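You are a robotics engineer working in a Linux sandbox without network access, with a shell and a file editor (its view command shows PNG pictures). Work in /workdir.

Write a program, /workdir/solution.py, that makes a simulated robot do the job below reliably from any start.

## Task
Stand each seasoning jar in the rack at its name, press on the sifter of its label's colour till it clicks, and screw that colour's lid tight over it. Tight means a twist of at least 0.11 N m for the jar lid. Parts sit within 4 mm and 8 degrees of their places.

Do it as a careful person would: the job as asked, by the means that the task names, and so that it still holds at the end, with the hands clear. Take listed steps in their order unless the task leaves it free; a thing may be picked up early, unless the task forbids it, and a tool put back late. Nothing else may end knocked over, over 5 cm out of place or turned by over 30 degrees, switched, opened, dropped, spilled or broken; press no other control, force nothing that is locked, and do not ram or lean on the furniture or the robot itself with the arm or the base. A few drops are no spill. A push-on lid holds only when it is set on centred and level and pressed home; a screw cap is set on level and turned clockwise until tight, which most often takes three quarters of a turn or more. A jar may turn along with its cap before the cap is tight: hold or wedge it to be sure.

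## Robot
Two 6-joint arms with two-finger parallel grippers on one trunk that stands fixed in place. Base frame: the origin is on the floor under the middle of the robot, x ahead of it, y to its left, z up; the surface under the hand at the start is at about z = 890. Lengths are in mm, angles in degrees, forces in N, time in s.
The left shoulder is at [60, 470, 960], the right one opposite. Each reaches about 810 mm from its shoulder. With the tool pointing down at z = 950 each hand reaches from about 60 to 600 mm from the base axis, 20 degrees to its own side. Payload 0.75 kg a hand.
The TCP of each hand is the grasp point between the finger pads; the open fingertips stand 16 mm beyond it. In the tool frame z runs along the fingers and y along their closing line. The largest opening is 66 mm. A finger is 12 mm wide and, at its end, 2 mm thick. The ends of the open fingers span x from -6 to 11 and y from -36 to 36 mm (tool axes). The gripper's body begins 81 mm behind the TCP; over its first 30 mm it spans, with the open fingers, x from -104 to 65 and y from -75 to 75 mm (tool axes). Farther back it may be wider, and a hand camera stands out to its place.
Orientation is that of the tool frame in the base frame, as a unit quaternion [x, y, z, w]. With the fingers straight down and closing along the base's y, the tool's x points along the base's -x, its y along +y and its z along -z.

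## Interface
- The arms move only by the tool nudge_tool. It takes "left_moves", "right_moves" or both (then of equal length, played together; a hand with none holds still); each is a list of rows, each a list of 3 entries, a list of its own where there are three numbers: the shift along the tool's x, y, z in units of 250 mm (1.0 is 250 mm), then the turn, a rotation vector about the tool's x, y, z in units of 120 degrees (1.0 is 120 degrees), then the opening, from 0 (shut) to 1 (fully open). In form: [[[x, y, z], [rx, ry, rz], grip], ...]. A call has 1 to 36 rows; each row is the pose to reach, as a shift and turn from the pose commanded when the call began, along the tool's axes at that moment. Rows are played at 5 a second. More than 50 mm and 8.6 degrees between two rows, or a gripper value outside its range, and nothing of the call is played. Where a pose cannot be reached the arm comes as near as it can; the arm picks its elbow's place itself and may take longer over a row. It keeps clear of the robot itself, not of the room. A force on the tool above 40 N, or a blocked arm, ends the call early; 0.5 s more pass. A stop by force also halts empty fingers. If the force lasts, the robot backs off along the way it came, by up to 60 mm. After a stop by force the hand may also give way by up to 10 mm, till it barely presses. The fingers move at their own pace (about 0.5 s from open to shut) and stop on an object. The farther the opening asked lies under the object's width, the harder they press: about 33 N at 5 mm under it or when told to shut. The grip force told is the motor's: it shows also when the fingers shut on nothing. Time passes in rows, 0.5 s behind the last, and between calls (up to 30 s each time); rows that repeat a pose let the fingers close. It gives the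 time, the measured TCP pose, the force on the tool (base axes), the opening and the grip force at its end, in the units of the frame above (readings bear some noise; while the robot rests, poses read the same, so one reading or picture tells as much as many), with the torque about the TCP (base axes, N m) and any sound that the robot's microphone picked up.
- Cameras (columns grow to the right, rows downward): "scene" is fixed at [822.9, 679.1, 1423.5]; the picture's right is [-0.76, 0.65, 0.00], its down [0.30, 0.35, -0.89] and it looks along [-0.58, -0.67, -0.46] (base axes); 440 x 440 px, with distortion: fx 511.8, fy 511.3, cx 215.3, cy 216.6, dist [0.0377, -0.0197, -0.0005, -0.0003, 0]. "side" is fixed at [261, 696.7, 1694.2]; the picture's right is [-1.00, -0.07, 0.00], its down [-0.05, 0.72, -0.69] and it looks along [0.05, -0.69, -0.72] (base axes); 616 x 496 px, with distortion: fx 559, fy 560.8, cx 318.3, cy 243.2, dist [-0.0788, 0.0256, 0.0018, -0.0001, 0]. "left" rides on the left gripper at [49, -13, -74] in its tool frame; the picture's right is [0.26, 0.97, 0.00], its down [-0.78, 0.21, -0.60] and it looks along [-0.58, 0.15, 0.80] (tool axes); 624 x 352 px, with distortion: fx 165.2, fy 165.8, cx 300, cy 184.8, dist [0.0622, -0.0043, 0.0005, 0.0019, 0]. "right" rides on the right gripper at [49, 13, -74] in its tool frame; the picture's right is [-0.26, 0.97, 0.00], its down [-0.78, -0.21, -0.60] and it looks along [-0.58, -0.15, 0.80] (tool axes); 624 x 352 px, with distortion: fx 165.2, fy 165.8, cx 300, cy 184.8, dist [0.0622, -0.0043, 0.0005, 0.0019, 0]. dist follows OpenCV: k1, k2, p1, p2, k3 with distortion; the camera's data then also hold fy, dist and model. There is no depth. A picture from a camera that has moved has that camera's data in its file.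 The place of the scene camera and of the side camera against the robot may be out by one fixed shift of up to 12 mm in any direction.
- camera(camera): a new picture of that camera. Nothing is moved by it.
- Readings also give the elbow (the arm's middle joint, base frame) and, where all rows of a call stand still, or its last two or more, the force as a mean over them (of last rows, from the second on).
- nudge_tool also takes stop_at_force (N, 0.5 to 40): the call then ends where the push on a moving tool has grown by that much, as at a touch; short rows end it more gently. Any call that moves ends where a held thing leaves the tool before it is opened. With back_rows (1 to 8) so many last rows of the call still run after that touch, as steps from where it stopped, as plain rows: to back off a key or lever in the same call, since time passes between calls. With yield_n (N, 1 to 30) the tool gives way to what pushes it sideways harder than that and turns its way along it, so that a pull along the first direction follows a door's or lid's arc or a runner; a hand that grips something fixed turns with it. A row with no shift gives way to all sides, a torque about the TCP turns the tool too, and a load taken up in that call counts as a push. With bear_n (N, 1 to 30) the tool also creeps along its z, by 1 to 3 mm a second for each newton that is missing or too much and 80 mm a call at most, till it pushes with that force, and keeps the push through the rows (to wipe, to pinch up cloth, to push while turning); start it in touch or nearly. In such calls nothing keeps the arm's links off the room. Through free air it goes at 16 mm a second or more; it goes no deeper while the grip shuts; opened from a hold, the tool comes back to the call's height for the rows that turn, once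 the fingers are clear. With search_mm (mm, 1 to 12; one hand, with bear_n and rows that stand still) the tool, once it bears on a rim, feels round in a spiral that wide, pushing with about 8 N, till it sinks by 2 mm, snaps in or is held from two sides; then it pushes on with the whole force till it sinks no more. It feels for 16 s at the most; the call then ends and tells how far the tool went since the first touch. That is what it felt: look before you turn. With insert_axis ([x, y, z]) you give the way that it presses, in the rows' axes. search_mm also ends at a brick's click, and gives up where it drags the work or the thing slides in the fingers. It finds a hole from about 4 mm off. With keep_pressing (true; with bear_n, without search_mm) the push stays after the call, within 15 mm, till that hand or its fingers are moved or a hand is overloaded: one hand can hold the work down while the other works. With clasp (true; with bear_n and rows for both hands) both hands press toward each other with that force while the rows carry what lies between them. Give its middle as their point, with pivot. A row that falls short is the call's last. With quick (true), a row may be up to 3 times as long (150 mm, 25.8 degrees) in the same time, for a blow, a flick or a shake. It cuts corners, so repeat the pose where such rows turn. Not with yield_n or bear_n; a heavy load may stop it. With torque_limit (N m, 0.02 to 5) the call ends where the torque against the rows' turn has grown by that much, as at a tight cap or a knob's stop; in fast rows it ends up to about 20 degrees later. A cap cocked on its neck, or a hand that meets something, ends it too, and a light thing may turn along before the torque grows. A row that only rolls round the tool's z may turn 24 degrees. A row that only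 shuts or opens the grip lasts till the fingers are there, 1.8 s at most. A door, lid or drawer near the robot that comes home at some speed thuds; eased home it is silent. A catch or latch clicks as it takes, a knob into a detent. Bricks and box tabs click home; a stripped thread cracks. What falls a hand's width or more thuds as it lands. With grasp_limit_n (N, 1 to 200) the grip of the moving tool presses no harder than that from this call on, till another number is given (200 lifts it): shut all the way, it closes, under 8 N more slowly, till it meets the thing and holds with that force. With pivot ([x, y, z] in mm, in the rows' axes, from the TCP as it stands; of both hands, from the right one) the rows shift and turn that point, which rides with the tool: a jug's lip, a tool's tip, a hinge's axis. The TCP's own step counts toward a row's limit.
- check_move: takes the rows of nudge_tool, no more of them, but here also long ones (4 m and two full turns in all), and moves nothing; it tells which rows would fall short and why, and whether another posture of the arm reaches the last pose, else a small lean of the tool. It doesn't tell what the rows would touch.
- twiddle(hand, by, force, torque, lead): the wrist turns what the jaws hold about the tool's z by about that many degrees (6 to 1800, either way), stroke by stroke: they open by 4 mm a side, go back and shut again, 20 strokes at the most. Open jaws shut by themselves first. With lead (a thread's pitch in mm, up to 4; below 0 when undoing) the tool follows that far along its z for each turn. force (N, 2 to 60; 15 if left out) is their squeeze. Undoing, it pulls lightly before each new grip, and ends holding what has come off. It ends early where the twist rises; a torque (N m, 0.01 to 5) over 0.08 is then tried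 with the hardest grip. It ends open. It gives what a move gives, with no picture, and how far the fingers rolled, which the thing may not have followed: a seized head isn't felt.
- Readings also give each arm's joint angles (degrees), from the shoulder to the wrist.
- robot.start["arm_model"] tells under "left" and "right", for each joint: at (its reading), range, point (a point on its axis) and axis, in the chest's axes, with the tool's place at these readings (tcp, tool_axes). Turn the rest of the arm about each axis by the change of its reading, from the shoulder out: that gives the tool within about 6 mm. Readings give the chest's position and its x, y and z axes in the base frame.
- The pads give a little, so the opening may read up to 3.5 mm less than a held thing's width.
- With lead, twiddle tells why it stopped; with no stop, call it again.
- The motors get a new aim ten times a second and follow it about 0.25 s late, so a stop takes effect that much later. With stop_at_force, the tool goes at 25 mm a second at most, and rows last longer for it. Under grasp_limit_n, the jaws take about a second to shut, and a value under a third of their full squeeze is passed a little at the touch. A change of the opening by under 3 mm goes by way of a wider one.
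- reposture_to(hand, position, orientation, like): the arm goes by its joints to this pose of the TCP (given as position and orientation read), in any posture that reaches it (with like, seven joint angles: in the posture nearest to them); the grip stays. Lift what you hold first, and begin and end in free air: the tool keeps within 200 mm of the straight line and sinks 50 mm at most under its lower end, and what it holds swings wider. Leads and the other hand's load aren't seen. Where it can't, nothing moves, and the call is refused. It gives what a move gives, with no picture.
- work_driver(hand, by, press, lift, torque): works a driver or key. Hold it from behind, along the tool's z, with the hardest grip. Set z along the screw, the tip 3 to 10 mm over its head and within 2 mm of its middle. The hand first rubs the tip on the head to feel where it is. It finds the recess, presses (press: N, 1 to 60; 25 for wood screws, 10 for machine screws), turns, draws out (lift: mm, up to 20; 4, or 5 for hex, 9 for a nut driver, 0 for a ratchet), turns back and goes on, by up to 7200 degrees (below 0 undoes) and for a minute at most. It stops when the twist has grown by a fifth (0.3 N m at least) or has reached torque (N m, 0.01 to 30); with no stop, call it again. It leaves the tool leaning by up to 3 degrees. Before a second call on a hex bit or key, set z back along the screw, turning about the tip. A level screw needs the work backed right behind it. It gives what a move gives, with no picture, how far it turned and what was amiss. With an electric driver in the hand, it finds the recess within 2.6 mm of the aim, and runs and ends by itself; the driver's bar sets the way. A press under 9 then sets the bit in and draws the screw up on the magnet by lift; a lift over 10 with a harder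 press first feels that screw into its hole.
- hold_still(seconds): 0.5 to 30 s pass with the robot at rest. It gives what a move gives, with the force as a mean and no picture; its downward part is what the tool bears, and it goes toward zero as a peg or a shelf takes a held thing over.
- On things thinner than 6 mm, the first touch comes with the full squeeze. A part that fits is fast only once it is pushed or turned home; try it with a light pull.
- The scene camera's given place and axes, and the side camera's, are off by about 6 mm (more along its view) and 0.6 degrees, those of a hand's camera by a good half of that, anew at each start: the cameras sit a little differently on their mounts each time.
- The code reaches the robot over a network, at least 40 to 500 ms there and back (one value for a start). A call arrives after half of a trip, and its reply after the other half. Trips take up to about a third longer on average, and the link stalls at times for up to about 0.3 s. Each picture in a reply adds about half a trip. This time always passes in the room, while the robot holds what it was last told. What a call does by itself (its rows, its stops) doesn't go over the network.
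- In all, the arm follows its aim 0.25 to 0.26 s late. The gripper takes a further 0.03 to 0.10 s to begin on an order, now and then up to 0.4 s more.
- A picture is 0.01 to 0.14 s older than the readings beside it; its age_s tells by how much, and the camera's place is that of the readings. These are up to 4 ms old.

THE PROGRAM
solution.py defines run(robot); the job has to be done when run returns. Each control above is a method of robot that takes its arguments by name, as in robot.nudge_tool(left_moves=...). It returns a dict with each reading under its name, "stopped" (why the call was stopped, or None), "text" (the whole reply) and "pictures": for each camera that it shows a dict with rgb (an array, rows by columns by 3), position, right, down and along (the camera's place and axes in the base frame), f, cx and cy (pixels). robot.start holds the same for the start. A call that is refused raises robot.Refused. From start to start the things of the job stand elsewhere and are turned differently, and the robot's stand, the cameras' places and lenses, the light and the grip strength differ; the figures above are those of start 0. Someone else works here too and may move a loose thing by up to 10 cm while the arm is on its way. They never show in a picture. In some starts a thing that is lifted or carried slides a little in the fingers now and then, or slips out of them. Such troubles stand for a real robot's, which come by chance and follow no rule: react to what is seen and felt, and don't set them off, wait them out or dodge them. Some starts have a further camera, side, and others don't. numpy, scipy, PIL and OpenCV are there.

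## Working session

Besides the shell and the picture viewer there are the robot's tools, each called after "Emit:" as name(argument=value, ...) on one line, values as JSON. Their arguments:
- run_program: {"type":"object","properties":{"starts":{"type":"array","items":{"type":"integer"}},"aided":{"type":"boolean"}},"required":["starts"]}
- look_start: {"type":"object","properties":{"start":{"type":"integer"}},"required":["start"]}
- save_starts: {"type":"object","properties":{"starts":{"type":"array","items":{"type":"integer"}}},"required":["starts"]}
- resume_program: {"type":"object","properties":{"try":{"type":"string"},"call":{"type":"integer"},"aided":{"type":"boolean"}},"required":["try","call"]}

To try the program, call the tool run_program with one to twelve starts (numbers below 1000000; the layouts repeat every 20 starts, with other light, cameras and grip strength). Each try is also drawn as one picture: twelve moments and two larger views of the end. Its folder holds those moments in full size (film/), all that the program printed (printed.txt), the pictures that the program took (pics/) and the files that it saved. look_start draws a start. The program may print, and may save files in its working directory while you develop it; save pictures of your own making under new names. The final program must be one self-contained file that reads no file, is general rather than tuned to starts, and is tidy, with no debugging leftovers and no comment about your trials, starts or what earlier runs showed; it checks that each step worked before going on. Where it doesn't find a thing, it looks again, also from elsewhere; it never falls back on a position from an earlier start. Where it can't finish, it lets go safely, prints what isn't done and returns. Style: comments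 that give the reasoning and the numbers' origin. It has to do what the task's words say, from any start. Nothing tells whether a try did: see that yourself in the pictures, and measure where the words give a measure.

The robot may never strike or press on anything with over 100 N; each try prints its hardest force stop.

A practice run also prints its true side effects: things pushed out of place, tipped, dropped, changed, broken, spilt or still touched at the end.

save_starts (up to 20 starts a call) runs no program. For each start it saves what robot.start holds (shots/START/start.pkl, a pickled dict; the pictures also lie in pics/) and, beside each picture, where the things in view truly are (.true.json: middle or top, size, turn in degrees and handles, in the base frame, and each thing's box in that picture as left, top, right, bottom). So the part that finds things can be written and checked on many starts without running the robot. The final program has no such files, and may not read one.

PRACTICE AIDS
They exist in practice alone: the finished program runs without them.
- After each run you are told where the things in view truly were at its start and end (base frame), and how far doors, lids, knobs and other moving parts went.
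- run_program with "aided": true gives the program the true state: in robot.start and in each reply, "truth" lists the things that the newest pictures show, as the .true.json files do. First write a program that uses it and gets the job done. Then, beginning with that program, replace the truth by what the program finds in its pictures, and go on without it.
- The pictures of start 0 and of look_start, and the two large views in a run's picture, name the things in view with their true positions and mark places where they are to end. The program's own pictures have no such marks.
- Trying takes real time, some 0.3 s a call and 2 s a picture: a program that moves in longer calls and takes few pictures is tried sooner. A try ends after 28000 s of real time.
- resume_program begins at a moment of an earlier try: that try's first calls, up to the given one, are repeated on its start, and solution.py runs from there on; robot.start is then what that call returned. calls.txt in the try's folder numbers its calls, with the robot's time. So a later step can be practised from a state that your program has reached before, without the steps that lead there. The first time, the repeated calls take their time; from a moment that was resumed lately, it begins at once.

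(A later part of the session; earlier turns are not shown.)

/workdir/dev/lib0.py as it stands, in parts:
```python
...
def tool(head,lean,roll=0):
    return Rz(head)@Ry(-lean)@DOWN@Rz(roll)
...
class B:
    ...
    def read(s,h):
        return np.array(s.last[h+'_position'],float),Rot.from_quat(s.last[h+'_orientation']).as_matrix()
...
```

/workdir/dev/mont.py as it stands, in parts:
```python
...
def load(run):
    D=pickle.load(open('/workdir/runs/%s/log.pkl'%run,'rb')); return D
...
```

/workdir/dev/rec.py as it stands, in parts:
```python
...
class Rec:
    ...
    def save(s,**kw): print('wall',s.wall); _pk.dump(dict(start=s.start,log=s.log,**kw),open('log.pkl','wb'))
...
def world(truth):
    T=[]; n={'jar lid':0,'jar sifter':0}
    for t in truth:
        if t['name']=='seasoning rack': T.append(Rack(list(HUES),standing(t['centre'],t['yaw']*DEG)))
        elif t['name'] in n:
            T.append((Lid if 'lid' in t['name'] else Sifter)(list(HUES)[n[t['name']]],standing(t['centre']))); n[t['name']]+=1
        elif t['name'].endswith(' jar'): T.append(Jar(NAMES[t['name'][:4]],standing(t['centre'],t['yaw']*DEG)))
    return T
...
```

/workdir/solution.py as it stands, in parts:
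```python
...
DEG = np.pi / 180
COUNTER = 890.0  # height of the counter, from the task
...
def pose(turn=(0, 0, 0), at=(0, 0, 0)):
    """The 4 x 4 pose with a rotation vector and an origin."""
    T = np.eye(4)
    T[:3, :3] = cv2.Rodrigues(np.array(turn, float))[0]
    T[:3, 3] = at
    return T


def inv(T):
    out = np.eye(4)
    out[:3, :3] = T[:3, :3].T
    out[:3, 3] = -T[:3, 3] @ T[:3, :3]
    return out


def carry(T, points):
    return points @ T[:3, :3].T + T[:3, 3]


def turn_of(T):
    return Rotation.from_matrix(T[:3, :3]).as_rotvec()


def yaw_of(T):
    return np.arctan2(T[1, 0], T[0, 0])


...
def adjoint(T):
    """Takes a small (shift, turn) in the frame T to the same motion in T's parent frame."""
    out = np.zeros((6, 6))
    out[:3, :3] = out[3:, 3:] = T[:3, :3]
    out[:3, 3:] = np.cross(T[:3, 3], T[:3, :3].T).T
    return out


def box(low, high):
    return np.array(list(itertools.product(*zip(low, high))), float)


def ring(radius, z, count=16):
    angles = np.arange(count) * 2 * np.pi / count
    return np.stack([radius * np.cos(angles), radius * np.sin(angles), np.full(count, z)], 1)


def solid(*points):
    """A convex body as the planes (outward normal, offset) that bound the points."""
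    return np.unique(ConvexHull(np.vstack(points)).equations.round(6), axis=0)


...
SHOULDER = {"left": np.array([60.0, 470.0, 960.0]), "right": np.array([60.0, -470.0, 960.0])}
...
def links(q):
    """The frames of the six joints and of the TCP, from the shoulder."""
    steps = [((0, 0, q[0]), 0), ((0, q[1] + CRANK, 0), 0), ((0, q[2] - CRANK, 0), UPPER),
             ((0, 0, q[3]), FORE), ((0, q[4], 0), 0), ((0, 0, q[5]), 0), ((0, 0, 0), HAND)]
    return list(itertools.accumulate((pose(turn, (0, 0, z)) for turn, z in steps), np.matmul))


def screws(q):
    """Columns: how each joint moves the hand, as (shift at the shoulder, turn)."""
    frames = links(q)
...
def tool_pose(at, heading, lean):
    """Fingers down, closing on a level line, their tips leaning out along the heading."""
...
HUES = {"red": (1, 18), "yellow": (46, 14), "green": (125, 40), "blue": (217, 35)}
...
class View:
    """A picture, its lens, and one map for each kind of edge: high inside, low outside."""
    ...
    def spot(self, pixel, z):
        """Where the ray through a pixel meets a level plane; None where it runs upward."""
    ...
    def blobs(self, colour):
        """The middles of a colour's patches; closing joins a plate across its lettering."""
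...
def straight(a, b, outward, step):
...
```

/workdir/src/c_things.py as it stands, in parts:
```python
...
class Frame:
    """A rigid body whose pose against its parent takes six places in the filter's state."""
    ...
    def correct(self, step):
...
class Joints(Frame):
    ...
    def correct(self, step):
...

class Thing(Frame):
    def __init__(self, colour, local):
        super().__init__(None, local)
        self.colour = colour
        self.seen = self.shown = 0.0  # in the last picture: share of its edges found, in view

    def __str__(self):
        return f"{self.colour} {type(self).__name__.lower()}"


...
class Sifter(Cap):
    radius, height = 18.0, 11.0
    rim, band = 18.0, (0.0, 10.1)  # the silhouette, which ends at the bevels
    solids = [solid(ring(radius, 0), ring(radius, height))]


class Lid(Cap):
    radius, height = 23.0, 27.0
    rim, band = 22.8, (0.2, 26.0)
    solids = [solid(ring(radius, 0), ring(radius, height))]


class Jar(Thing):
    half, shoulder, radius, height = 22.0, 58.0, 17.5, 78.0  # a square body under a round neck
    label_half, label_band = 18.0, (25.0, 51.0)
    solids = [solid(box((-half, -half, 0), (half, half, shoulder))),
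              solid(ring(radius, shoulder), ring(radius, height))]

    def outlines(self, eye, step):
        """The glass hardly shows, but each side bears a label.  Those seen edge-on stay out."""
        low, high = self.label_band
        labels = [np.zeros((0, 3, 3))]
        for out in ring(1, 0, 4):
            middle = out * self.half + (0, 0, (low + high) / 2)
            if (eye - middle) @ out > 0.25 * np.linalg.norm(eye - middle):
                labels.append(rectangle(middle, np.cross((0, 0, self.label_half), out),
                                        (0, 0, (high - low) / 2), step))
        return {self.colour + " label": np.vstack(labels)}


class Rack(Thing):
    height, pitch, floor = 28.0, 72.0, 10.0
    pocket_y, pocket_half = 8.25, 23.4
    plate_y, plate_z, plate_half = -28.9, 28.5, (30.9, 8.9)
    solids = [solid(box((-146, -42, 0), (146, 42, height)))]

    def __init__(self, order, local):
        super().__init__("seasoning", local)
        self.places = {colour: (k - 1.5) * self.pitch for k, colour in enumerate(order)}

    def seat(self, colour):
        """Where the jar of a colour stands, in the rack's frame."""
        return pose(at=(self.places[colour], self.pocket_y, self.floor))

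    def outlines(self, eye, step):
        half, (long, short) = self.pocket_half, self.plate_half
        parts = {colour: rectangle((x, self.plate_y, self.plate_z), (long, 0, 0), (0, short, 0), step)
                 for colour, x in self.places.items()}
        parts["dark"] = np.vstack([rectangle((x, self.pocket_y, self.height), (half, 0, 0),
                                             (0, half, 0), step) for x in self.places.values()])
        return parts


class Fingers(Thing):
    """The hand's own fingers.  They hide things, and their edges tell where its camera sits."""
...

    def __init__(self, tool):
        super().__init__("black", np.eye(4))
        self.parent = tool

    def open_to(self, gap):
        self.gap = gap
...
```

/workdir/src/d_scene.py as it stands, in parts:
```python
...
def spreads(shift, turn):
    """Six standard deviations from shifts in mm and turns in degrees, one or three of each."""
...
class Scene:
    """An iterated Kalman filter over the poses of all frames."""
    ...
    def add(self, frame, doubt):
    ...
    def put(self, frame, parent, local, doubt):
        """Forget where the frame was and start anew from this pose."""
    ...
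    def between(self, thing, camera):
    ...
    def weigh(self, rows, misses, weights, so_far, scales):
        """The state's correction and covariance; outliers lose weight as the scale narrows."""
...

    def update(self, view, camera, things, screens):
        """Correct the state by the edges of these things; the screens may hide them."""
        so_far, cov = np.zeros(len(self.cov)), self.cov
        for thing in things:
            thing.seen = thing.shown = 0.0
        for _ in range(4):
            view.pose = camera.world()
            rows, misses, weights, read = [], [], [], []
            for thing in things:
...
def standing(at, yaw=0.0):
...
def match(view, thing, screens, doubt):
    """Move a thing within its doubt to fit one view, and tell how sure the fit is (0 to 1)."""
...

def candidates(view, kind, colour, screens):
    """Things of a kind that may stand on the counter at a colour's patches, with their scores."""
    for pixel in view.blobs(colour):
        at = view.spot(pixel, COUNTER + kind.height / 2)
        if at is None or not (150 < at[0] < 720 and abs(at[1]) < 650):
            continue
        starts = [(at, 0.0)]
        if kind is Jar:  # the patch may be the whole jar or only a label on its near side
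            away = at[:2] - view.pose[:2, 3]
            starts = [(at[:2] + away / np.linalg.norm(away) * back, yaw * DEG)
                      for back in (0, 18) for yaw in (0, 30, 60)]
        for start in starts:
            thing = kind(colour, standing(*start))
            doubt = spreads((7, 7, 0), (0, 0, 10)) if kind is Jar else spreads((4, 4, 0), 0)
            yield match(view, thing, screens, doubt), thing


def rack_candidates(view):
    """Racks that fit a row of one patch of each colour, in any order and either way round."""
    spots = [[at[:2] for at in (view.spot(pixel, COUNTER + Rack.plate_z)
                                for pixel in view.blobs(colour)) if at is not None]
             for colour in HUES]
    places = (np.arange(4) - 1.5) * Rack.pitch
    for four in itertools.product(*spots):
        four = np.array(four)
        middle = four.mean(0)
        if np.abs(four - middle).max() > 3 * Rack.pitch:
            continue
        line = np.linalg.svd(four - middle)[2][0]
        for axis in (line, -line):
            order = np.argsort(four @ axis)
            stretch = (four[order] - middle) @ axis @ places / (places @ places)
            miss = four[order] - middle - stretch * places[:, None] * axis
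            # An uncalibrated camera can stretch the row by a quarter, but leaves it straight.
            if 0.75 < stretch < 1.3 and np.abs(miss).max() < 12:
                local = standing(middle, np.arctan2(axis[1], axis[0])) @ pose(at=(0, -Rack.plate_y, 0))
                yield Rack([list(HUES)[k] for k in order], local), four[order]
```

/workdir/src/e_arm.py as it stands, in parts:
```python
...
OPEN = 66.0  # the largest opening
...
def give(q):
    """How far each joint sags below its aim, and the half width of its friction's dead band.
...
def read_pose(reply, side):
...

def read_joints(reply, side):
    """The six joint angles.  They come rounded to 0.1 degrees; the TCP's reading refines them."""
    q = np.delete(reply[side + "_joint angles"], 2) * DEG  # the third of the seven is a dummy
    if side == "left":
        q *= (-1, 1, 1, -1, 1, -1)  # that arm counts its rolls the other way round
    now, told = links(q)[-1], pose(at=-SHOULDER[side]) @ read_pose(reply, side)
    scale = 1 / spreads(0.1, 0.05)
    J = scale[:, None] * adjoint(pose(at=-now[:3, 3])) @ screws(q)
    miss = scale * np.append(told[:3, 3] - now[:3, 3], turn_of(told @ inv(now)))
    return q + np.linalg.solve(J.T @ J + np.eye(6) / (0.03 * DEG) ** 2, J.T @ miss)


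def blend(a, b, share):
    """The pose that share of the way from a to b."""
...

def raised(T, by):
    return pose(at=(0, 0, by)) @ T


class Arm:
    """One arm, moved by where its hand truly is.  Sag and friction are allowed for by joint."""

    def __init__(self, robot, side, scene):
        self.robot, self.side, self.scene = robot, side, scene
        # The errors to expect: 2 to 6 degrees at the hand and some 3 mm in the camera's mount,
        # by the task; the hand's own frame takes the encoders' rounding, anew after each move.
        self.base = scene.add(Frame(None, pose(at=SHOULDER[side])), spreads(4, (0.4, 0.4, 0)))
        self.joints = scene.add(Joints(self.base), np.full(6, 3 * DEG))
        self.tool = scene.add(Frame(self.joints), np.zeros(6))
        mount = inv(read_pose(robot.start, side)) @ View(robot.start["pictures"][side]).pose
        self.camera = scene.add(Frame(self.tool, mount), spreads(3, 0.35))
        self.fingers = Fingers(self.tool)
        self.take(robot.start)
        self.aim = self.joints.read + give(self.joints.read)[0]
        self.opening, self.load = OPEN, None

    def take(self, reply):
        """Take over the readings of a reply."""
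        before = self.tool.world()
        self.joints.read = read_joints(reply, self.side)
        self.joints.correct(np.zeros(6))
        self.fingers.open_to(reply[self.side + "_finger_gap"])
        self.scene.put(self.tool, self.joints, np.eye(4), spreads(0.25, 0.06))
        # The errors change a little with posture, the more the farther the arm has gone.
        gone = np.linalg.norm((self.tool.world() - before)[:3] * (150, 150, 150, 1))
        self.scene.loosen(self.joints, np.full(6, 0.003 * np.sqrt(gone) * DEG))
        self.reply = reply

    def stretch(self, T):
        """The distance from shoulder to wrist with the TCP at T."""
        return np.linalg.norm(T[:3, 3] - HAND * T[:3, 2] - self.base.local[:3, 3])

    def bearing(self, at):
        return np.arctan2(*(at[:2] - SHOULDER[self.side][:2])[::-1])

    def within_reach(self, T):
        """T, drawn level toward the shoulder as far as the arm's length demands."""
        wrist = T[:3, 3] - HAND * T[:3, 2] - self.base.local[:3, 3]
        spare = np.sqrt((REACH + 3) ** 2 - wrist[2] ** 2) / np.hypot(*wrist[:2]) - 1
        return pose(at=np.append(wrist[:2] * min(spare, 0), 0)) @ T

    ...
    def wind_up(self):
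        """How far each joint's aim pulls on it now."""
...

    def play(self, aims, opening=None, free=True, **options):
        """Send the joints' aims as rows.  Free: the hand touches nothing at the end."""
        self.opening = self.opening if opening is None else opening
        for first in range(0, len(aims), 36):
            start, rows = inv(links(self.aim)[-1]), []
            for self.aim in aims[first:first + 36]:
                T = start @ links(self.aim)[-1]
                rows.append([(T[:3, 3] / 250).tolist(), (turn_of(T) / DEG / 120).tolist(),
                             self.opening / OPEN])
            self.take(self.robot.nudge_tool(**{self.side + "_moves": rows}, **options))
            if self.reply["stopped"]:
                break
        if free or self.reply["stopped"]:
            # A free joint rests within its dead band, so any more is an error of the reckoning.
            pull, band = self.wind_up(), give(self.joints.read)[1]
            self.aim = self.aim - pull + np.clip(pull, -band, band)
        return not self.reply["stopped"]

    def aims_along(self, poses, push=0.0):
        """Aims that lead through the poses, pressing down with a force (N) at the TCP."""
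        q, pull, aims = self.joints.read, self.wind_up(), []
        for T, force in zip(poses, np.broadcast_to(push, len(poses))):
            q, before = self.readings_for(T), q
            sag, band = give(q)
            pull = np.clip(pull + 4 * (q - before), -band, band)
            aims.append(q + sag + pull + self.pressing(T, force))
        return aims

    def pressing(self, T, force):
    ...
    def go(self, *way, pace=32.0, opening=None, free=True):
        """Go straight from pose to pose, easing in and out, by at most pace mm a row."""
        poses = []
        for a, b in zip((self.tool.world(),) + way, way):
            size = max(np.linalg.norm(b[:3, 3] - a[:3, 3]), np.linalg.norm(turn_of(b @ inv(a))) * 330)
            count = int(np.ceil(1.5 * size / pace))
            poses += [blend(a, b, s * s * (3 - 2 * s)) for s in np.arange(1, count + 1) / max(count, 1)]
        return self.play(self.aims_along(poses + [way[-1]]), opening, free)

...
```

```bash
cd /workdir; python3 - <<'E'
import re
def sub(path,a,b):
    s=open(path).read(); assert s.count(a)==1,(path,a,s.count(a)); open(path,'w').write(s.replace(a,b))
p='src/e_arm.py'
sub(p,'''def read_joints(reply, side):
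    """The six joint angles.  They come rounded to 0.1 degrees; the TCP's reading refines them."""
    q = np.delete(reply[side + "_joint angles"], 2) * DEG  # the third of the seven is a dummy
    if side == "left":
        q *= (-1, 1, 1, -1, 1, -1)  # that arm counts its rolls the other way round
    now, told = links(q)[-1], pose(at=-SHOULDER[side]) @ read_pose(reply, side)
    scale = 1 / spreads(0.1, 0.05)
    J = scale[:, None] * adjoint(pose(at=-now[:3, 3])) @ screws(q)
    miss = scale * np.append(told[:3, 3] - now[:3, 3], turn_of(told @ inv(now)))
    return q + np.linalg.solve(J.T @ J + np.eye(6) / (0.03 * DEG) ** 2, J.T @ miss)
''','''def refined(q, told, doubt):
    """Joint angles, known to a doubt, drawn toward a reading of the TCP from the shoulder."""
    now, scale = links(q)[-1], 1 / spreads(0.1, 0.05)
    J = scale[:, None] * adjoint(pose(at=-now[:3, 3])) @ screws(q)
    miss = scale * np.append(told[:3, 3] - now[:3, 3], turn_of(told @ inv(now)))
    return q + np.linalg.solve(J.T @ J + np.eye(6) / doubt**2, J.T @ miss)


def read_joints(reply, side):
    """The six joint angles.  They come rounded to 0.1 degrees; the TCP's reading refines them."""
    q = np.delete(reply[side + "_joint angles"], 2) * DEG  # the third of the seven is a dummy
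    if side == "left":
        q *= (-1, 1, 1, -1, 1, -1)  # that arm counts its rolls the other way round
    return refined(q, pose(at=-SHOULDER[side]) @ read_pose(reply, side), 0.03 * DEG)
''')
sub(p,'''def raised(T, by):
    return pose(at=(0, 0, by)) @ T

''','''def raised(T, by):
    return pose(at=(0, 0, by)) @ T


def apart(a, b):
    """How far two poses lie apart; a turn counts as in the rows' limit, 8.6 degrees as 50 mm."""
    return max(np.linalg.norm(b[:3, 3] - a[:3, 3]), np.linalg.norm(turn_of(b @ inv(a))) * 333)


class Trouble(Exception):
    """A step went otherwise than planned."""

''')
sub(p,'''        mount = inv(read_pose(robot.start, side)) @ View(robot.start["pictures"][side]).pose
        self.camera = scene.add(Frame(self.tool, mount), spreads(3, 0.35))
        self.fingers = Fingers(self.tool)
        self.take(robot.start)
        self.aim = self.joints.read + give(self.joints.read)[0]
        self.opening, self.load = OPEN, None
''','''        self.mount = inv(read_pose(robot.start, side)) @ View(robot.start["pictures"][side]).pose
        self.camera = scene.add(Frame(self.tool, self.mount), spreads(3, 0.35))
        self.fingers = Fingers(self.tool)
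        self.opening, self.load, self.heard = OPEN, None, ""
        self.take(robot.start)
        self.aim = self.joints.read + give(self.joints.read)[0]
''')
sub(p,'''        self.reply = reply

''','''        self.reply = reply
        self.heard += str(reply.get("heard") or "")

    def picture(self):
        """A new view from the hand's camera, placed by the filter."""
        view = View(self.robot.camera(camera=self.side)["pictures"][self.side])
        # The arm creeps on a little after a move; the camera's given place tells how far.
        told = pose(at=-SHOULDER[self.side]) @ view.pose @ inv(self.mount)
        self.joints.read = refined(self.joints.read, told, 0.1 * DEG)
        self.joints.correct(np.zeros(6))
        view.pose = self.camera.world()
        return view

''')
s=open(p).read()
a=s.index('    def play(self'); b=s.index('    def aims_along')
s=s[:a]+'''    def play(self, aims, opening=None, free=True, **options):
        """Send the joints' aims as rows.  Free: the hand touches nothing at the end."""
        self.opening = self.opening if opening is None else opening
        steps = [q for a, b in zip([self.aim] + aims, aims)
                 for q in np.linspace(a, b, 2 + int(apart(links(a)[-1], links(b)[-1]) / 45))[1:]]
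        for first in range(0, len(steps), 36):
            start, rows = inv(links(self.aim)[-1]), []
            for self.aim in steps[first:first + 36]:
                T = start @ links(self.aim)[-1]
                rows.append([(T[:3, 3] / 250).tolist(), (turn_of(T) / DEG / 120).tolist(),
                             self.opening / OPEN])
            self.take(self.robot.nudge_tool(**{self.side + "_moves": rows}, **options))
            if self.reply["stopped"]:
                break
        if free or self.reply["stopped"]:
            # A free joint rests within its dead band, so any more is an error of the reckoning.
            pull, band = self.wind_up(), give(self.joints.read)[1]
            self.aim = self.aim - pull + np.clip(pull, -band, band)
        if self.load and not self.holds(self.load):
            raise Trouble(f"the {self.load} left the fingers")
        if self.reply["stopped"] and "torque_limit" not in options:
            raise Trouble(f"the {self.side} arm was stopped: {self.reply['stopped']}")

    def holds(self, part):
        """The opening may read 3.5 mm under a held thing's width, by the task."""
        return -5 < self.fingers.gap - 2 * part.radius < 4

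'''+s[b:]
s=s.replace('''            size = max(np.linalg.norm(b[:3, 3] - a[:3, 3]), np.linalg.norm(turn_of(b @ inv(a))) * 330)
            count = int(np.ceil(1.5 * size / pace))
''','''            count = int(1.5 * apart(a, b) / pace + 0.9)
''').replace('return self.play(','self.play(')
open(p,'w').write(s)

p='src/c_things.py'
sub(p,'''class Thing(Frame):
    def __init__(self, colour, local):
        super().__init__(None, local)
        self.colour = colour
        self.seen = self.shown = 0.0  # in the last picture: share of its edges found, in view
''','''class Thing(Frame):
    in_sight = 400.0  # farther from a hand's camera, its edges run together

    def __init__(self, colour, local):
        super().__init__(None, local)
        self.colour = colour
        self.seen = self.shown = 0.0  # in the last picture: share of its edges found, in view
        self.sightings = 0  # pictures that showed it here since the last that missed it
''')
sub(p,'''    radius, height = 18.0, 11.0
''','''    radius, height, pinch = 18.0, 11.0, 9.0  # pinch: the height at which the fingers take it
''')
sub(p,'''    radius, height = 23.0, 27.0
''','''    radius, height, pinch = 23.0, 27.0, 17.0
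''')
sub(p,'''    label_half, label_band = 18.0, (25.0, 51.0)
''','''    pinch, label_half, label_band, in_sight = 70.0, 18.0, (25.0, 51.0), 300.0
''')
sub(p,'''    height, pitch, floor = 28.0, 72.0, 10.0
''','''    height, pitch, floor, in_sight = 28.0, 72.0, 10.0, 450.0
''')
sub(p,'''    def __init__(self, tool):
        super().__init__("black", np.eye(4))
        self.parent = tool

''','''    # Behind the fingers: the rail, the hand's camera, the housing opposite it, and the wrist.
    body = [((-24, -77, -115), (24, 77, -81)), ((44, -26, -97), (66, 26, -72)),
            ((-115, -25, -150), (-20, 25, -105)), ((-35, -35, -200), (35, 35, -110))]

    def __init__(self, tool):
        super().__init__("black", np.eye(4))
        self.parent = tool

    def points(self, gap):
        """Points on the whole hand, close enough for no part to fit between them."""
        finger = np.vstack([*np.linspace(self.wedge[:4], self.wedge[4:], 8), self.root])
        blocks = [list(itertools.product(*(np.linspace(a, b, 2 + (b - a) // 25) for a, b in zip(*block))))
                  for block in self.body]
        return np.vstack([(finger + (0, gap / 2, 0)) * (1, side, 1) for side in (-1, 1)] + blocks)

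''')

p='src/d_scene.py'
sub(p,'''    def update(self, view, camera, things, screens):''','''    def sighted(self, thing, camera, there, doubt):
        """Correct the state by a pose of the thing that was fitted to one view."""
        miss = inv(thing.world()) @ there
        rows = adjoint(inv(thing.world())) @ self.between(thing, camera)
        self.cov = self.weigh(rows, np.append(miss[:3, 3], turn_of(miss)), doubt**-2.0, 0, [np.inf])[1]

    def update(self, view, camera, things, screens):''')
s=open(p).read()
a=s.index('def candidates(')
s=s[:a]+'''def candidates(view, kind, colour, screens):
    """Things of a kind that may stand on the counter at a colour's patches, with their scores."""
    for pixel in view.blobs(colour):
        at = view.spot(pixel, COUNTER + kind.height / 2)
        if at is None or np.linalg.norm(at - view.pose[:3, 3]) > kind.in_sight:
            continue
        starts, doubt = [(at, 0.0)], spreads((4, 4, 0), 0)
        if kind is Jar:  # the patch may be the whole jar or only a label on its near side
            away = at[:2] - view.pose[:2, 3]
            starts = [(at[:2] + away / np.linalg.norm(away) * back, yaw * DEG)
                      for back in (0, 18) for yaw in (0, 30, 60)]
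            doubt = spreads((7, 7, 0), (0, 0, 10))
        for start in starts:
            thing = kind(colour, standing(*start))
            yield match(view, thing, screens, doubt), thing


def rack_candidates(view, screens):
    """Racks that fit a row of one patch of each colour, in any order and either way round."""
    spots = [[at[:2] for at in (view.spot(pixel, COUNTER + Rack.plate_z)
                                for pixel in view.blobs(colour)) if at is not None]
             for colour in HUES]
    places = (np.arange(4) - 1.5) * Rack.pitch
    for four in itertools.product(*spots):
        four = np.array(four)
        middle = four.mean(0)
        if np.abs(four - middle).max() > 3 * Rack.pitch:
            continue
        line = np.linalg.svd(four - middle)[2][0]
        for axis in (line, -line):
            order = np.argsort(four @ axis)
            stretch = (four[order] - middle) @ axis @ places / (places @ places)
            miss = four[order] - middle - stretch * places[:, None] * axis
            # An uncalibrated camera can stretch the row by a quarter, but leaves it straight.
            if 0.75 < stretch < 1.3 and np.abs(miss).max() < 12:
                eye = view.pose[:3, 3]
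                at = eye + (np.append(middle, COUNTER + Rack.plate_z) - eye) / stretch
                rack = Rack([list(HUES)[k] for k in order],
                            pose((0, 0, np.arctan2(axis[1], axis[0])), at)
                            @ pose(at=(0, -Rack.plate_y, -Rack.plate_z)))
                yield match(view, rack, screens, spreads(4, (5, 3, 1.5))), rack


def room(points, things):
    """How far each set of points keeps from the things; near corners it is underrated."""
    least = np.full(points.shape[:-2], 99.0)
    for thing in things:
        local = carry(inv(thing.world()), points)
        for planes in thing.solids:
            least = np.minimum(least, (local @ planes[:, :3].T + planes[:, 3]).max(-1).min(-1))
    return least
'''
open(p,'w').write(s)
E
cat > src/f_bench.py <<'E'
# ----------------------------------------------------------------------------------- looking

# Where the left hand looks from (TCP, heading and lean in degrees); the right one mirrors it.
# Together the views cover the counter within reach, from above all that stands there, and
# their postures differ enough to show each joint's error.  The first ones span the middle.
STATIONS = [((360, 130, 1120), -20, 25), ((440, 130, 1110), -15, 25), ((400, 60, 1060), -70, 30),
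            ((290, 130, 1080), -20, 10), ((280, 300, 1080), -20, 10), ((350, 340, 1090), -10, 15),
            ((420, 340, 1090), -10, 20), ((490, 320, 1080), -10, 30)]
PARKED = ((300, 380, 1080), -20, 10)  # clear of the other arm's work
CRUISE = 1005.0  # the lowest TCP on a way: a hand passes over crockery, a jar over the rack
SURE = 0.45  # this share of a thing's edges counts as a sighting


def station(side, at, heading, lean):
    sign = 1 if side == "left" else -1
    return tool_pose(np.multiply(at, (1, sign, 1)), sign * heading * DEG, lean * DEG)


class Bench:
    """The two arms, and what their cameras have shown of the things on the counter."""

    def __init__(self, robot):
        self.scene = Scene()
        self.arms = [Arm(robot, side, self.scene) for side in SHOULDER]
        self.rack, self.parts = None, {}  # parts by kind and colour

    def things(self, but=None):
        return [thing for thing in [self.rack, *self.parts.values()] if thing and thing is not but]

    def travel(self, arm, goal, opening=None):
        """Go to a pose, as low as the things between allow: a slipping load then falls least."""
        for other in self.arms:
            if other is not arm:
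                self.park(other)
        points = arm.fingers.points(max(arm.opening, opening or 0))
        if arm.load:
            points = np.vstack([points, carry(arm.load.local, arm.load.foot)])
        start = arm.tool.world()
        for height in np.arange(CRUISE, CRUISE + 120, 8):
            a, b = (raised(T, max(0, height - T[2, 3])) for T in (start, goal))
            way = [arm.within_reach(blend(a, b, s)) for s in np.linspace(0, 1, 30)]
            if room(np.array([carry(T, points) for T in way]), self.things(arm.load)).min() > 13:
                break
        arm.go(a, b, goal, opening=opening)

    def park(self, arm):
        now, goal = arm.tool.world(), station(arm.side, *PARKED)
        if apart(now, goal) > 60:
            arm.go(raised(now, max(0, goal[2, 3] - now[2, 3])), goal)

    def look(self, arm):
        """Take a picture, correct all that it shows, and seek what is missing in it."""
        view = arm.picture()
        if arm.opening > 0:
            self.scene.update(view, arm.camera, [arm.fingers], [])
        if not arm.calibrated and not self.find_rack(arm, view):
            return
        near = [thing for thing in self.things() if thing.in_sight > np.linalg.norm(
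            carry(thing.world(), np.array([0, 0, thing.height / 2])) - view.pose[:3, 3])]
        for thing in self.things():
            thing.seen = thing.shown = 0.0
        self.scene.update(view, arm.camera, near, self.things() + [arm.fingers])
        for thing in near:
            if thing.shown > 0.4 and thing.seen > SURE:
                thing.sightings += 1
            elif thing.shown > 0.6 and thing.seen < 0.2:
                thing.sightings = 0
        self.discover(arm, view)

    def find_rack(self, arm, view):
        """The rack lies level on the counter, so one view of it also places the camera."""
        score, found = max(rack_candidates(view, [arm.fingers]), key=lambda fit: fit[0], default=(0, None))
        if score < SURE:
            return False
        there = found.world()
        if not self.rack:
            self.rack = self.scene.add(found, np.zeros(6))
        if not self.rack.sightings:
            self.scene.put(self.rack, None, standing(there[:3, 3], yaw_of(there)),
                           spreads((50, 50, 0), (0, 0, 10)))
        self.scene.sighted(self.rack, arm.camera, there, spreads(2, (2, 1, 0.7)))
        view.pose, arm.calibrated = arm.camera.world(), True
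        return True

    def loose(self, key):
        """Whether a part is still to be found, or has gone from its place on the counter."""
        return key not in self.parts or not (self.parts[key].sightings or self.parts[key].parent)

    def discover(self, arm, view):
        sure = [thing for thing in self.things() if thing.sightings or thing.parent]
        fits = [fit for key in itertools.product((Jar, Sifter, Lid), HUES) if self.loose(key)
                for fit in candidates(view, *key, sure + [arm.fingers])]
        for score, found in sorted(fits, key=lambda fit: -fit[0]):
            key, there = (type(found), found.colour), found.world()
            middle = carry(there, np.array([[0, 0, 5.0]]))
            if score > SURE and self.loose(key) and room(middle, sure) > found.radius - 4:
                if key not in self.parts:
                    self.parts[key] = self.scene.add(found, np.zeros(6))
                part, turn = self.parts[key], 20 if key[0] is Jar else 0
                self.scene.put(part, None, there, spreads((20, 20, 0), (0, 0, turn)))
                self.scene.sighted(part, arm.camera, there, spreads((2, 2, 50), (90, 90, 4)))
                part.sightings = 1
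                sure.append(part)

    def look_from(self, arm, T):
        self.travel(arm, T, OPEN)
        self.look(arm)

    def survey(self):
        """Find the rack with each arm first; only then does its camera place other things."""
        for arm in self.arms:
            for place in STATIONS:
                self.look_from(arm, station(arm.side, *place))
E
python3 - <<'E'
p='/workdir/src/e_arm.py'
s=open(p).read()
s=s.replace('''self.opening, self.load, self.heard = OPEN, None, ""''','''self.opening, self.load, self.heard, self.calibrated = OPEN, None, "", False''')
open(p,'w').write(s)
p='/workdir/src/c_things.py'
s=open(p).read()
s=s.replace('''    rim, band = 18.0, (0.0, 10.1)  # the silhouette, which ends at the bevels
''','''    rim, band = 18.0, (0.0, 10.1)  # the silhouette, which ends at the bevels
    foot = ring(radius, 0)
''').replace('''    rim, band = 22.8, (0.2, 26.0)
''','''    rim, band = 22.8, (0.2, 26.0)
    foot = ring(radius, 0)
''').replace('''    solids = [solid(box((-half, -half, 0), (half, half, shoulder))),''','''    foot = np.clip(ring(2 * half, 0), -half, half)
    solids = [solid(box((-half, -half, 0), (half, half, shoulder))),''')
open(p,'w').write(s)
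E
cat > dev/s1.py <<'E'
def run(robot):
    r=Rec(robot); t0=_tm.process_time()
    try:
        b=Bench(r); b.survey()
        if r.start.get('truth'):
            print({str(p):p.sightings for p in b.things()})
        print('cpu',_tm.process_time()-t0,'sim',b.arms[1].reply['time'])
    finally: r.save()
E
cat src/[a-w]_*.py dev/rec.py dev/s1.py > solution.py; python3 -c "
import re
s=open('/workdir/solution.py').read(); compile(s,'s','exec')"
```

```text
(no output)
```

Emit:
run_program(starts=[100,101,102,103,104,105], aided=true)

```text
start 100: the program ran to its end; ended at 58 s after 34 calls; force stops 0; side effects: none; picture: runs/012_start100/film.png
truly, at the start (base frame, mm): seasoning rack middle [447.0, -4.0, 904.0], turned -89.0 degrees; chilli jar middle [443.0, 215.0, 929.0], turned 124.0 degrees; sesame jar middle [342.0, 308.0, 929.0], turned 76.0 degrees; seaweed jar middle [440.0, 344.0, 929.0], turned 161.0 degrees; sea salt jar middle [308.0, 219.0, 929.0], turned 67.0 degrees; jar sifter middle [344.0, -75.0, 896.0], turned -99.0 degrees; jar lid middle [351.0, -388.0, 904.0], turned 124.0 degrees; jar sifter middle [350.0, 134.0, 896.0], turned 35.0 degrees; jar lid middle [466.0, -209.0, 904.0], turned -31.0 degrees; jar sifter middle [327.0, -150.0, 896.0], turned 1.0 degrees; jar lid middle [342.0, -243.0, 904.0], turned 75.0 degrees; jar sifter middle [339.0, 0.0, 896.0], turned 7.0 degrees; jar lid middle [428.0, -314.0, 904.0], turned 103.0 degrees; kitchen scale tare button middle [554.0, -45.0, 909.0], slid to -0.0 (shut 0.0, open 2.0); teaspoon middle [520.0, 250.0, 897.0], turned -90.0 degrees; cereal bowl middle [590.0, -180.0, 921.0], turned -90.0 degrees
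truly, at the end (base frame, mm): seasoning rack middle [447.0, -4.0, 904.0], turned -89.0 degrees; chilli jar middle [443.0, 215.0, 929.0], turned 124.0 degrees; sesame jar middle [342.0, 308.0, 929.0], turned 76.0 degrees; seaweed jar middle [440.0, 344.0, 929.0], turned 161.0 degrees; sea salt jar middle [308.0, 219.0, 929.0], turned 67.0 degrees; jar sifter middle [344.0, -75.0, 896.0], turned -99.0 degrees; jar lid middle [351.0, -388.0, 904.0], turned 124.0 degrees; jar sifter middle [350.0, 134.0, 896.0], turned 35.0 degrees; jar lid middle [466.0, -209.0, 904.0], turned -31.0 degrees; jar sifter middle [327.0, -150.0, 896.0], turned 1.0 degrees; jar lid middle [342.0, -243.0, 904.0], turned 75.0 degrees; jar sifter middle [339.0, 0.0, 896.0], turned 7.0 degrees; jar lid middle [428.0, -314.0, 904.0], turned 103.0 degrees; mug middle [580.0, -380.0, 937.0], turned 110.0 degrees; cereal bowl middle [590.0, -180.0, 921.0], turned -90.0 degrees; tumbler middle [700.0, -270.0, 936.0], turned -90.0 degrees
truly, parts that move: kitchen scale tare button slides from 0 (shut) to 2 (open) mm: -0 at the start, -0 to -0 on the way, -0 at the end; kettle switch turns from 0 (shut) to 14 (open) degrees: 0 at the start, 0 to 0 on the way, 0 at the end; kettle lid turns from 0 (shut) to 82 (open) degrees: -0 at the start, -0 to -0 on the way, -0 at the end
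{'seasoning rack': 11, 'red sifter': 7, 'red jar': 2, 'green sifter': 4, 'blue sifter': 5, 'yellow sifter': 5, 'blue jar': 2, 'yellow jar': 1, 'green jar': 2, 'yellow lid': 6, 'blue lid': 6, 'red lid': 3, 'green lid': 3}
cpu 4.903180114 sim 57.8
wall {'nudge_tool': array([ 18. ,  38.3, 167. ]), 'camera': array([16.  , 24.46,  0.  ])}

start 101: the program ran to its end; ended at 60 s after 34 calls; force stops 0; side effects: none; picture: runs/012_start101/film.png
truly, at the start (base frame, mm): seasoning rack middle [500.0, 16.0, 904.0], turned -93.0 degrees; chilli jar middle [426.0, 238.0, 929.0], turned -58.0 degrees; sesame jar middle [428.0, 328.0, 929.0], turned 49.0 degrees; seaweed jar middle [508.0, 306.0, 929.0], turned -27.0 degrees; sea salt jar middle [349.0, 187.0, 929.0], turned 156.0 degrees; jar sifter middle [370.0, -15.0, 896.0], turned 119.0 degrees; jar lid middle [518.0, -352.0, 904.0], turned -10.0 degrees; jar sifter middle [336.0, 114.0, 896.0], turned -90.0 degrees; jar lid middle [448.0, -232.0, 904.0], turned -119.0 degrees; jar sifter middle [335.0, -166.0, 896.0], turned 110.0 degrees; jar lid middle [407.0, -147.0, 904.0], turned -84.0 degrees; jar sifter middle [395.0, 71.0, 896.0], turned -136.0 degrees; jar lid middle [529.0, -188.0, 904.0], turned 154.0 degrees; kitchen scale tare button middle [604.0, -45.0, 909.0], slid to -0.0 (shut 0.0, open 2.0); cereal bowl middle [640.0, -180.0, 921.0], turned -90.0 degrees; teaspoon middle [570.0, 250.0, 897.0], turned -90.0 degrees
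truly, at the end (base frame, mm): seasoning rack middle [500.0, 16.0, 904.0], turned -93.0 degrees; chilli jar middle [426.0, 238.0, 929.0], turned -58.0 degrees; sesame jar middle [428.0, 328.0, 929.0], turned 49.0 degrees; seaweed jar middle [508.0, 306.0, 929.0], turned -27.0 degrees; sea salt jar middle [349.0, 187.0, 929.0], turned 156.0 degrees; jar sifter middle [370.0, -15.0, 896.0], turned 119.0 degrees; jar lid middle [518.0, -352.0, 904.0], turned -10.0 degrees; jar sifter middle [336.0, 114.0, 896.0], turned -90.0 degrees; jar lid middle [448.0, -232.0, 904.0], turned -119.0 degrees; jar sifter middle [335.0, -166.0, 896.0], turned 110.0 degrees; jar lid middle [407.0, -147.0, 904.0], turned -84.0 degrees; jar sifter middle [395.0, 71.0, 896.0], turned -136.0 degrees; jar lid middle [529.0, -188.0, 904.0], turned 154.0 degrees; mug middle [630.0, -380.0, 937.0], turned 110.0 degrees; cereal bowl middle [640.0, -180.0, 921.0], turned -90.0 degrees; tumbler middle [750.0, -270.0, 936.0], turned -90.0 degrees
truly, parts that move: kitchen scale tare button slides from 0 (shut) to 2 (open) mm: -0 at the start, -0 to -0 on the way, -0 at the end; kettle switch turns from 0 (shut) to 14 (open) degrees: 0 at the start, 0 to 0 on the way, 0 at the end; kettle lid turns from 0 (shut) to 82 (open) degrees: -0 at the start, -0 to -0 on the way, -0 at the end
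{'seasoning rack': 9, 'red sifter': 5, 'blue sifter': 5, 'red jar': 3, 'green lid': 5, 'green sifter': 4, 'yellow sifter': 5, 'blue jar': 3, 'yellow jar': 2, 'green jar': 2, 'yellow lid': 5, 'blue lid': 5, 'red lid': 5}
cpu 5.1785870339999995 sim 59.8
wall {'nudge_tool': array([ 18.  ,  39.39, 169.  ]), 'camera': array([16.  , 24.52,  0.  ])}

start 102: the program ran to its end; ended at 64 s after 34 calls; force stops 0; side effects: none; picture: runs/012_start102/film.png
truly, at the start (base frame, mm): seasoning rack middle [425.0, 107.0, 904.0], turned -94.0 degrees; chilli jar middle [442.0, 314.0, 929.0], turned 29.0 degrees; sesame jar middle [327.0, 404.0, 929.0], turned -127.0 degrees; seaweed jar middle [513.0, 417.0, 929.0], turned -164.0 degrees; sea salt jar middle [323.0, 333.0, 929.0], turned -92.0 degrees; jar sifter middle [338.0, 68.0, 896.0], turned 88.0 degrees; jar lid middle [342.0, -216.0, 904.0], turned 57.0 degrees; jar sifter middle [321.0, 137.0, 896.0], turned -128.0 degrees; jar lid middle [474.0, -111.0, 904.0], turned -72.0 degrees; jar sifter middle [293.0, -70.0, 896.0], turned -68.0 degrees; jar lid middle [375.0, -101.0, 904.0], turned 88.0 degrees; jar sifter middle [324.0, 5.0, 896.0], turned -167.0 degrees; jar lid middle [367.0, -328.0, 904.0], turned -157.0 degrees; kitchen scale tare button middle [554.0, 5.0, 909.0], slid to -0.0 (shut 0.0, open 2.0); cereal bowl middle [590.0, -130.0, 921.0], turned -90.0 degrees; teaspoon middle [520.0, 300.0, 897.0], turned -90.0 degrees
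truly, at the end (base frame, mm): seasoning rack middle [425.0, 107.0, 904.0], turned -94.0 degrees; chilli jar middle [442.0, 314.0, 929.0], turned 29.0 degrees; sesame jar middle [327.0, 404.0, 929.0], turned -127.0 degrees; seaweed jar middle [513.0, 417.0, 929.0], turned -164.0 degrees; sea salt jar middle [323.0, 333.0, 929.0], turned -92.0 degrees; jar sifter middle [338.0, 68.0, 896.0], turned 88.0 degrees; jar lid middle [342.0, -216.0, 904.0], turned 57.0 degrees; jar sifter middle [321.0, 137.0, 896.0], turned -128.0 degrees; jar lid middle [474.0, -111.0, 904.0], turned -72.0 degrees; jar sifter middle [293.0, -70.0, 896.0], turned -68.0 degrees; jar lid middle [375.0, -101.0, 904.0], turned 88.0 degrees; jar sifter middle [324.0, 5.0, 896.0], turned -167.0 degrees; jar lid middle [367.0, -328.0, 904.0], turned -157.0 degrees; mug middle [580.0, -330.0, 937.0], turned 110.0 degrees; cereal bowl middle [590.0, -130.0, 921.0], turned -90.0 degrees; tumbler middle [700.0, -220.0, 936.0], turned -90.0 degrees
truly, parts that move: kitchen scale tare button slides from 0 (shut) to 2 (open) mm: -0 at the start, -0 to -0 on the way, -0 at the end; kettle switch turns from 0 (shut) to 14 (open) degrees: 0 at the start, 0 to 0 on the way, 0 at the end; kettle lid turns from 0 (shut) to 82 (open) degrees: -0 at the start, -0 to -0 on the way, -0 at the end
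{'seasoning rack': 7, 'green lid': 6, 'red sifter': 7, 'yellow lid': 8, 'green sifter': 4, 'blue sifter': 4, 'red lid': 4, 'blue jar': 1, 'yellow sifter': 5, 'yellow jar': 1, 'red jar': 1, 'green jar': 1, 'blue lid': 3}
cpu 5.844884514 sim 63.2
wall {'nudge_tool': array([ 18.  ,  39.66, 172.  ]), 'camera': array([16. , 24.1,  0. ])}

start 103: the program ran to its end; ended at 52 s after 34 calls; force stops 0; side effects: none; picture: runs/012_start103/film.png
truly, at the start (base frame, mm): seasoning rack middle [457.0, -38.0, 904.0], turned -90.0 degrees; chilli jar middle [446.0, 195.0, 929.0], turned -54.0 degrees; sesame jar middle [382.0, 300.0, 929.0], turned 111.0 degrees; seaweed jar middle [463.0, 311.0, 929.0], turned 119.0 degrees; sea salt jar middle [348.0, 174.0, 929.0], turned -117.0 degrees; jar sifter middle [370.0, -80.0, 896.0], turned -92.0 degrees; jar lid middle [477.0, -452.0, 904.0], turned -146.0 degrees; jar sifter middle [364.0, 80.0, 896.0], turned -115.0 degrees; jar lid middle [501.0, -237.0, 904.0], turned 34.0 degrees; jar sifter middle [353.0, -146.0, 896.0], turned -79.0 degrees; jar lid middle [407.0, -235.0, 904.0], turned 110.0 degrees; jar sifter middle [352.0, -9.0, 896.0], turned 171.0 degrees; jar lid middle [412.0, -339.0, 904.0], turned 147.0 degrees; teaspoon middle [570.0, 200.0, 897.0], turned -90.0 degrees; kitchen scale tare button middle [604.0, -95.0, 909.0], slid to -0.0 (shut 0.0, open 2.0); cereal bowl middle [640.0, -230.0, 921.0], turned -90.0 degrees
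truly, at the end (base frame, mm): seasoning rack middle [457.0, -38.0, 904.0], turned -90.0 degrees; chilli jar middle [446.0, 195.0, 929.0], turned -54.0 degrees; sesame jar middle [382.0, 300.0, 929.0], turned 111.0 degrees; seaweed jar middle [463.0, 311.0, 929.0], turned 119.0 degrees; sea salt jar middle [348.0, 174.0, 929.0], turned -117.0 degrees; jar sifter middle [370.0, -80.0, 896.0], turned -92.0 degrees; jar lid middle [477.0, -452.0, 904.0], turned -146.0 degrees; jar sifter middle [364.0, 80.0, 896.0], turned -115.0 degrees; jar lid middle [501.0, -237.0, 904.0], turned 34.0 degrees; jar sifter middle [353.0, -146.0, 896.0], turned -79.0 degrees; jar lid middle [407.0, -235.0, 904.0], turned 110.0 degrees; jar sifter middle [352.0, -9.0, 896.0], turned 171.0 degrees; jar lid middle [412.0, -339.0, 904.0], turned 147.0 degrees; mug middle [630.0, -430.0, 937.0], turned 110.0 degrees; cereal bowl middle [640.0, -230.0, 921.0], turned -90.0 degrees; kitchen scale tare button middle [604.0, -95.0, 909.0], slid to -0.0 (shut 0.0, open 2.0)
truly, parts that move: kitchen scale tare button slides from 0 (shut) to 2 (open) mm: -0 at the start, -0 to -0 on the way, -0 at the end; kettle switch turns from 0 (shut) to 14 (open) degrees: 0 at the start, 0 to 0 on the way, 0 at the end; kettle lid turns from 0 (shut) to 82 (open) degrees: -0 at the start, -0 to -0 on the way, -0 at the end
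{'seasoning rack': 10, 'red sifter': 5, 'yellow sifter': 5, 'blue sifter': 4, 'red jar': 2, 'green jar': 3, 'green sifter': 3, 'blue jar': 1, 'yellow jar': 1, 'yellow lid': 6, 'green lid': 5, 'blue lid': 5, 'red lid': 3}
cpu 5.5117930699999995 sim 51.8
wall {'nudge_tool': array([ 18.  ,  35.69, 167.  ]), 'camera': array([16.  , 21.82,  0.  ])}

start 104: the program ran to its end; ended at 54 s after 34 calls; force stops 0; side effects: none; picture: runs/012_start104/film.png
truly, at the start (base frame, mm): seasoning rack middle [451.0, 14.0, 904.0], turned -93.0 degrees; chilli jar middle [414.0, 224.0, 929.0], turned -78.0 degrees; sesame jar middle [359.0, 308.0, 929.0], turned -173.0 degrees; seaweed jar middle [450.0, 313.0, 929.0], turned -34.0 degrees; sea salt jar middle [356.0, 110.0, 929.0], turned -25.0 degrees; jar sifter middle [324.0, -70.0, 896.0], turned -150.0 degrees; jar lid middle [329.0, -334.0, 904.0], turned -110.0 degrees; jar sifter middle [306.0, 211.0, 896.0], turned -169.0 degrees; jar lid middle [411.0, -232.0, 904.0], turned -72.0 degrees; jar sifter middle [338.0, -187.0, 896.0], turned -149.0 degrees; jar lid middle [338.0, -256.0, 904.0], turned 169.0 degrees; jar sifter middle [350.0, 38.0, 896.0], turned 18.0 degrees; jar lid middle [433.0, -360.0, 904.0], turned 61.0 degrees; mug middle [580.0, -380.0, 937.0], turned 110.0 degrees; cereal bowl middle [590.0, -180.0, 921.0], turned -90.0 degrees; kitchen scale tare button middle [554.0, -45.0, 909.0], slid to -0.0 (shut 0.0, open 2.0)
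truly, at the end (base frame, mm): seasoning rack middle [451.0, 14.0, 904.0], turned -93.0 degrees; chilli jar middle [414.0, 224.0, 929.0], turned -78.0 degrees; sesame jar middle [359.0, 308.0, 929.0], turned -173.0 degrees; seaweed jar middle [450.0, 313.0, 929.0], turned -34.0 degrees; sea salt jar middle [356.0, 110.0, 929.0], turned -25.0 degrees; jar sifter middle [324.0, -70.0, 896.0], turned -150.0 degrees; jar lid middle [329.0, -334.0, 904.0], turned -110.0 degrees; jar sifter middle [306.0, 211.0, 896.0], turned -169.0 degrees; jar lid middle [411.0, -232.0, 904.0], turned -72.0 degrees; jar sifter middle [338.0, -187.0, 896.0], turned -149.0 degrees; jar lid middle [338.0, -256.0, 904.0], turned 169.0 degrees; jar sifter middle [350.0, 38.0, 896.0], turned 18.0 degrees; jar lid middle [433.0, -360.0, 904.0], turned 61.0 degrees; mug middle [580.0, -380.0, 937.0], turned 110.0 degrees; cereal bowl middle [590.0, -180.0, 921.0], turned -90.0 degrees; tumbler middle [700.0, -270.0, 936.0], turned -90.0 degrees
truly, parts that move: kitchen scale tare button slides from 0 (shut) to 2 (open) mm: -0 at the start, -0 to -0 on the way, -0 at the end; kettle switch turns from 0 (shut) to 14 (open) degrees: 0 at the start, 0 to 0 on the way, 0 at the end; kettle lid turns from 0 (shut) to 82 (open) degrees: -0 at the start, -0 to -0 on the way, -0 at the end
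{'seasoning rack': 9, 'blue sifter': 6, 'yellow jar': 2, 'red jar': 3, 'green jar': 3, 'red sifter': 4, 'green sifter': 4, 'yellow sifter': 2, 'blue lid': 5, 'yellow lid': 5, 'blue jar': 1, 'red lid': 3, 'green lid': 3}
cpu 4.68489346 sim 53.5
wall {'nudge_tool': array([ 18.  ,  38.02, 167.  ]), 'camera': array([16.  , 23.58,  0.  ])}

start 105: the program ran to its end; ended at 56 s after 34 calls; force stops 0; side effects: none; picture: runs/012_start105/film.png
truly, at the start (base frame, mm): seasoning rack middle [547.0, 55.0, 904.0], turned -88.0 degrees; chilli jar middle [492.0, 309.0, 929.0], turned 21.0 degrees; sesame jar middle [415.0, 383.0, 929.0], turned 132.0 degrees; seaweed jar middle [536.0, 402.0, 929.0], turned 37.0 degrees; sea salt jar middle [407.0, 247.0, 929.0], turned -171.0 degrees; jar sifter middle [404.0, 19.0, 896.0], turned -157.0 degrees; jar lid middle [414.0, -300.0, 904.0], turned -156.0 degrees; jar sifter middle [416.0, 172.0, 896.0], turned -60.0 degrees; jar lid middle [563.0, -144.0, 904.0], turned -12.0 degrees; jar sifter middle [462.0, -40.0, 896.0], turned -174.0 degrees; jar lid middle [451.0, -161.0, 904.0], turned 142.0 degrees; jar sifter middle [400.0, 114.0, 896.0], turned 90.0 degrees; jar lid middle [561.0, -292.0, 904.0], turned 91.0 degrees
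truly, at the end (base frame, mm): seasoning rack middle [547.0, 55.0, 904.0], turned -88.0 degrees; chilli jar middle [492.0, 309.0, 929.0], turned 21.0 degrees; sesame jar middle [415.0, 383.0, 929.0], turned 132.0 degrees; seaweed jar middle [536.0, 402.0, 929.0], turned 37.0 degrees; sea salt jar middle [407.0, 247.0, 929.0], turned -171.0 degrees; jar sifter middle [404.0, 19.0, 896.0], turned -157.0 degrees; jar lid middle [414.0, -300.0, 904.0], turned -156.0 degrees; jar sifter middle [416.0, 172.0, 896.0], turned -60.0 degrees; jar lid middle [563.0, -144.0, 904.0], turned -12.0 degrees; jar sifter middle [462.0, -40.0, 896.0], turned -174.0 degrees; jar lid middle [451.0, -161.0, 904.0], turned 142.0 degrees; jar sifter middle [400.0, 114.0, 896.0], turned 90.0 degrees; jar lid middle [561.0, -292.0, 904.0], turned 91.0 degrees; mug middle [680.0, -330.0, 937.0], turned 110.0 degrees; cereal bowl middle [690.0, -130.0, 921.0], turned -90.0 degrees; tumbler middle [800.0, -220.0, 936.0], turned -90.0 degrees
truly, parts that move: kitchen scale tare button slides from 0 (shut) to 2 (open) mm: -0 at the start, -0 to -0 on the way, -0 at the end; kettle switch turns from 0 (shut) to 14 (open) degrees: 0 at the start, 0 to 0 on the way, 0 at the end; kettle lid turns from 0 (shut) to 82 (open) degrees: -0 at the start, -0 to -0 on the way, -0 at the end
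{'seasoning rack': 9, 'red sifter': 4, 'green sifter': 7, 'yellow sifter': 5, 'blue jar': 4, 'blue sifter': 4, 'green lid': 6, 'yellow lid': 5, 'yellow jar': 2, 'red jar': 1, 'green jar': 1, 'blue lid': 4, 'red lid': 4}
cpu 5.57081914 sim 55.7
wall {'nudge_tool': array([ 18.  ,  38.03, 171.  ]), 'camera': array([16.  , 21.43,  0.  ])}
```

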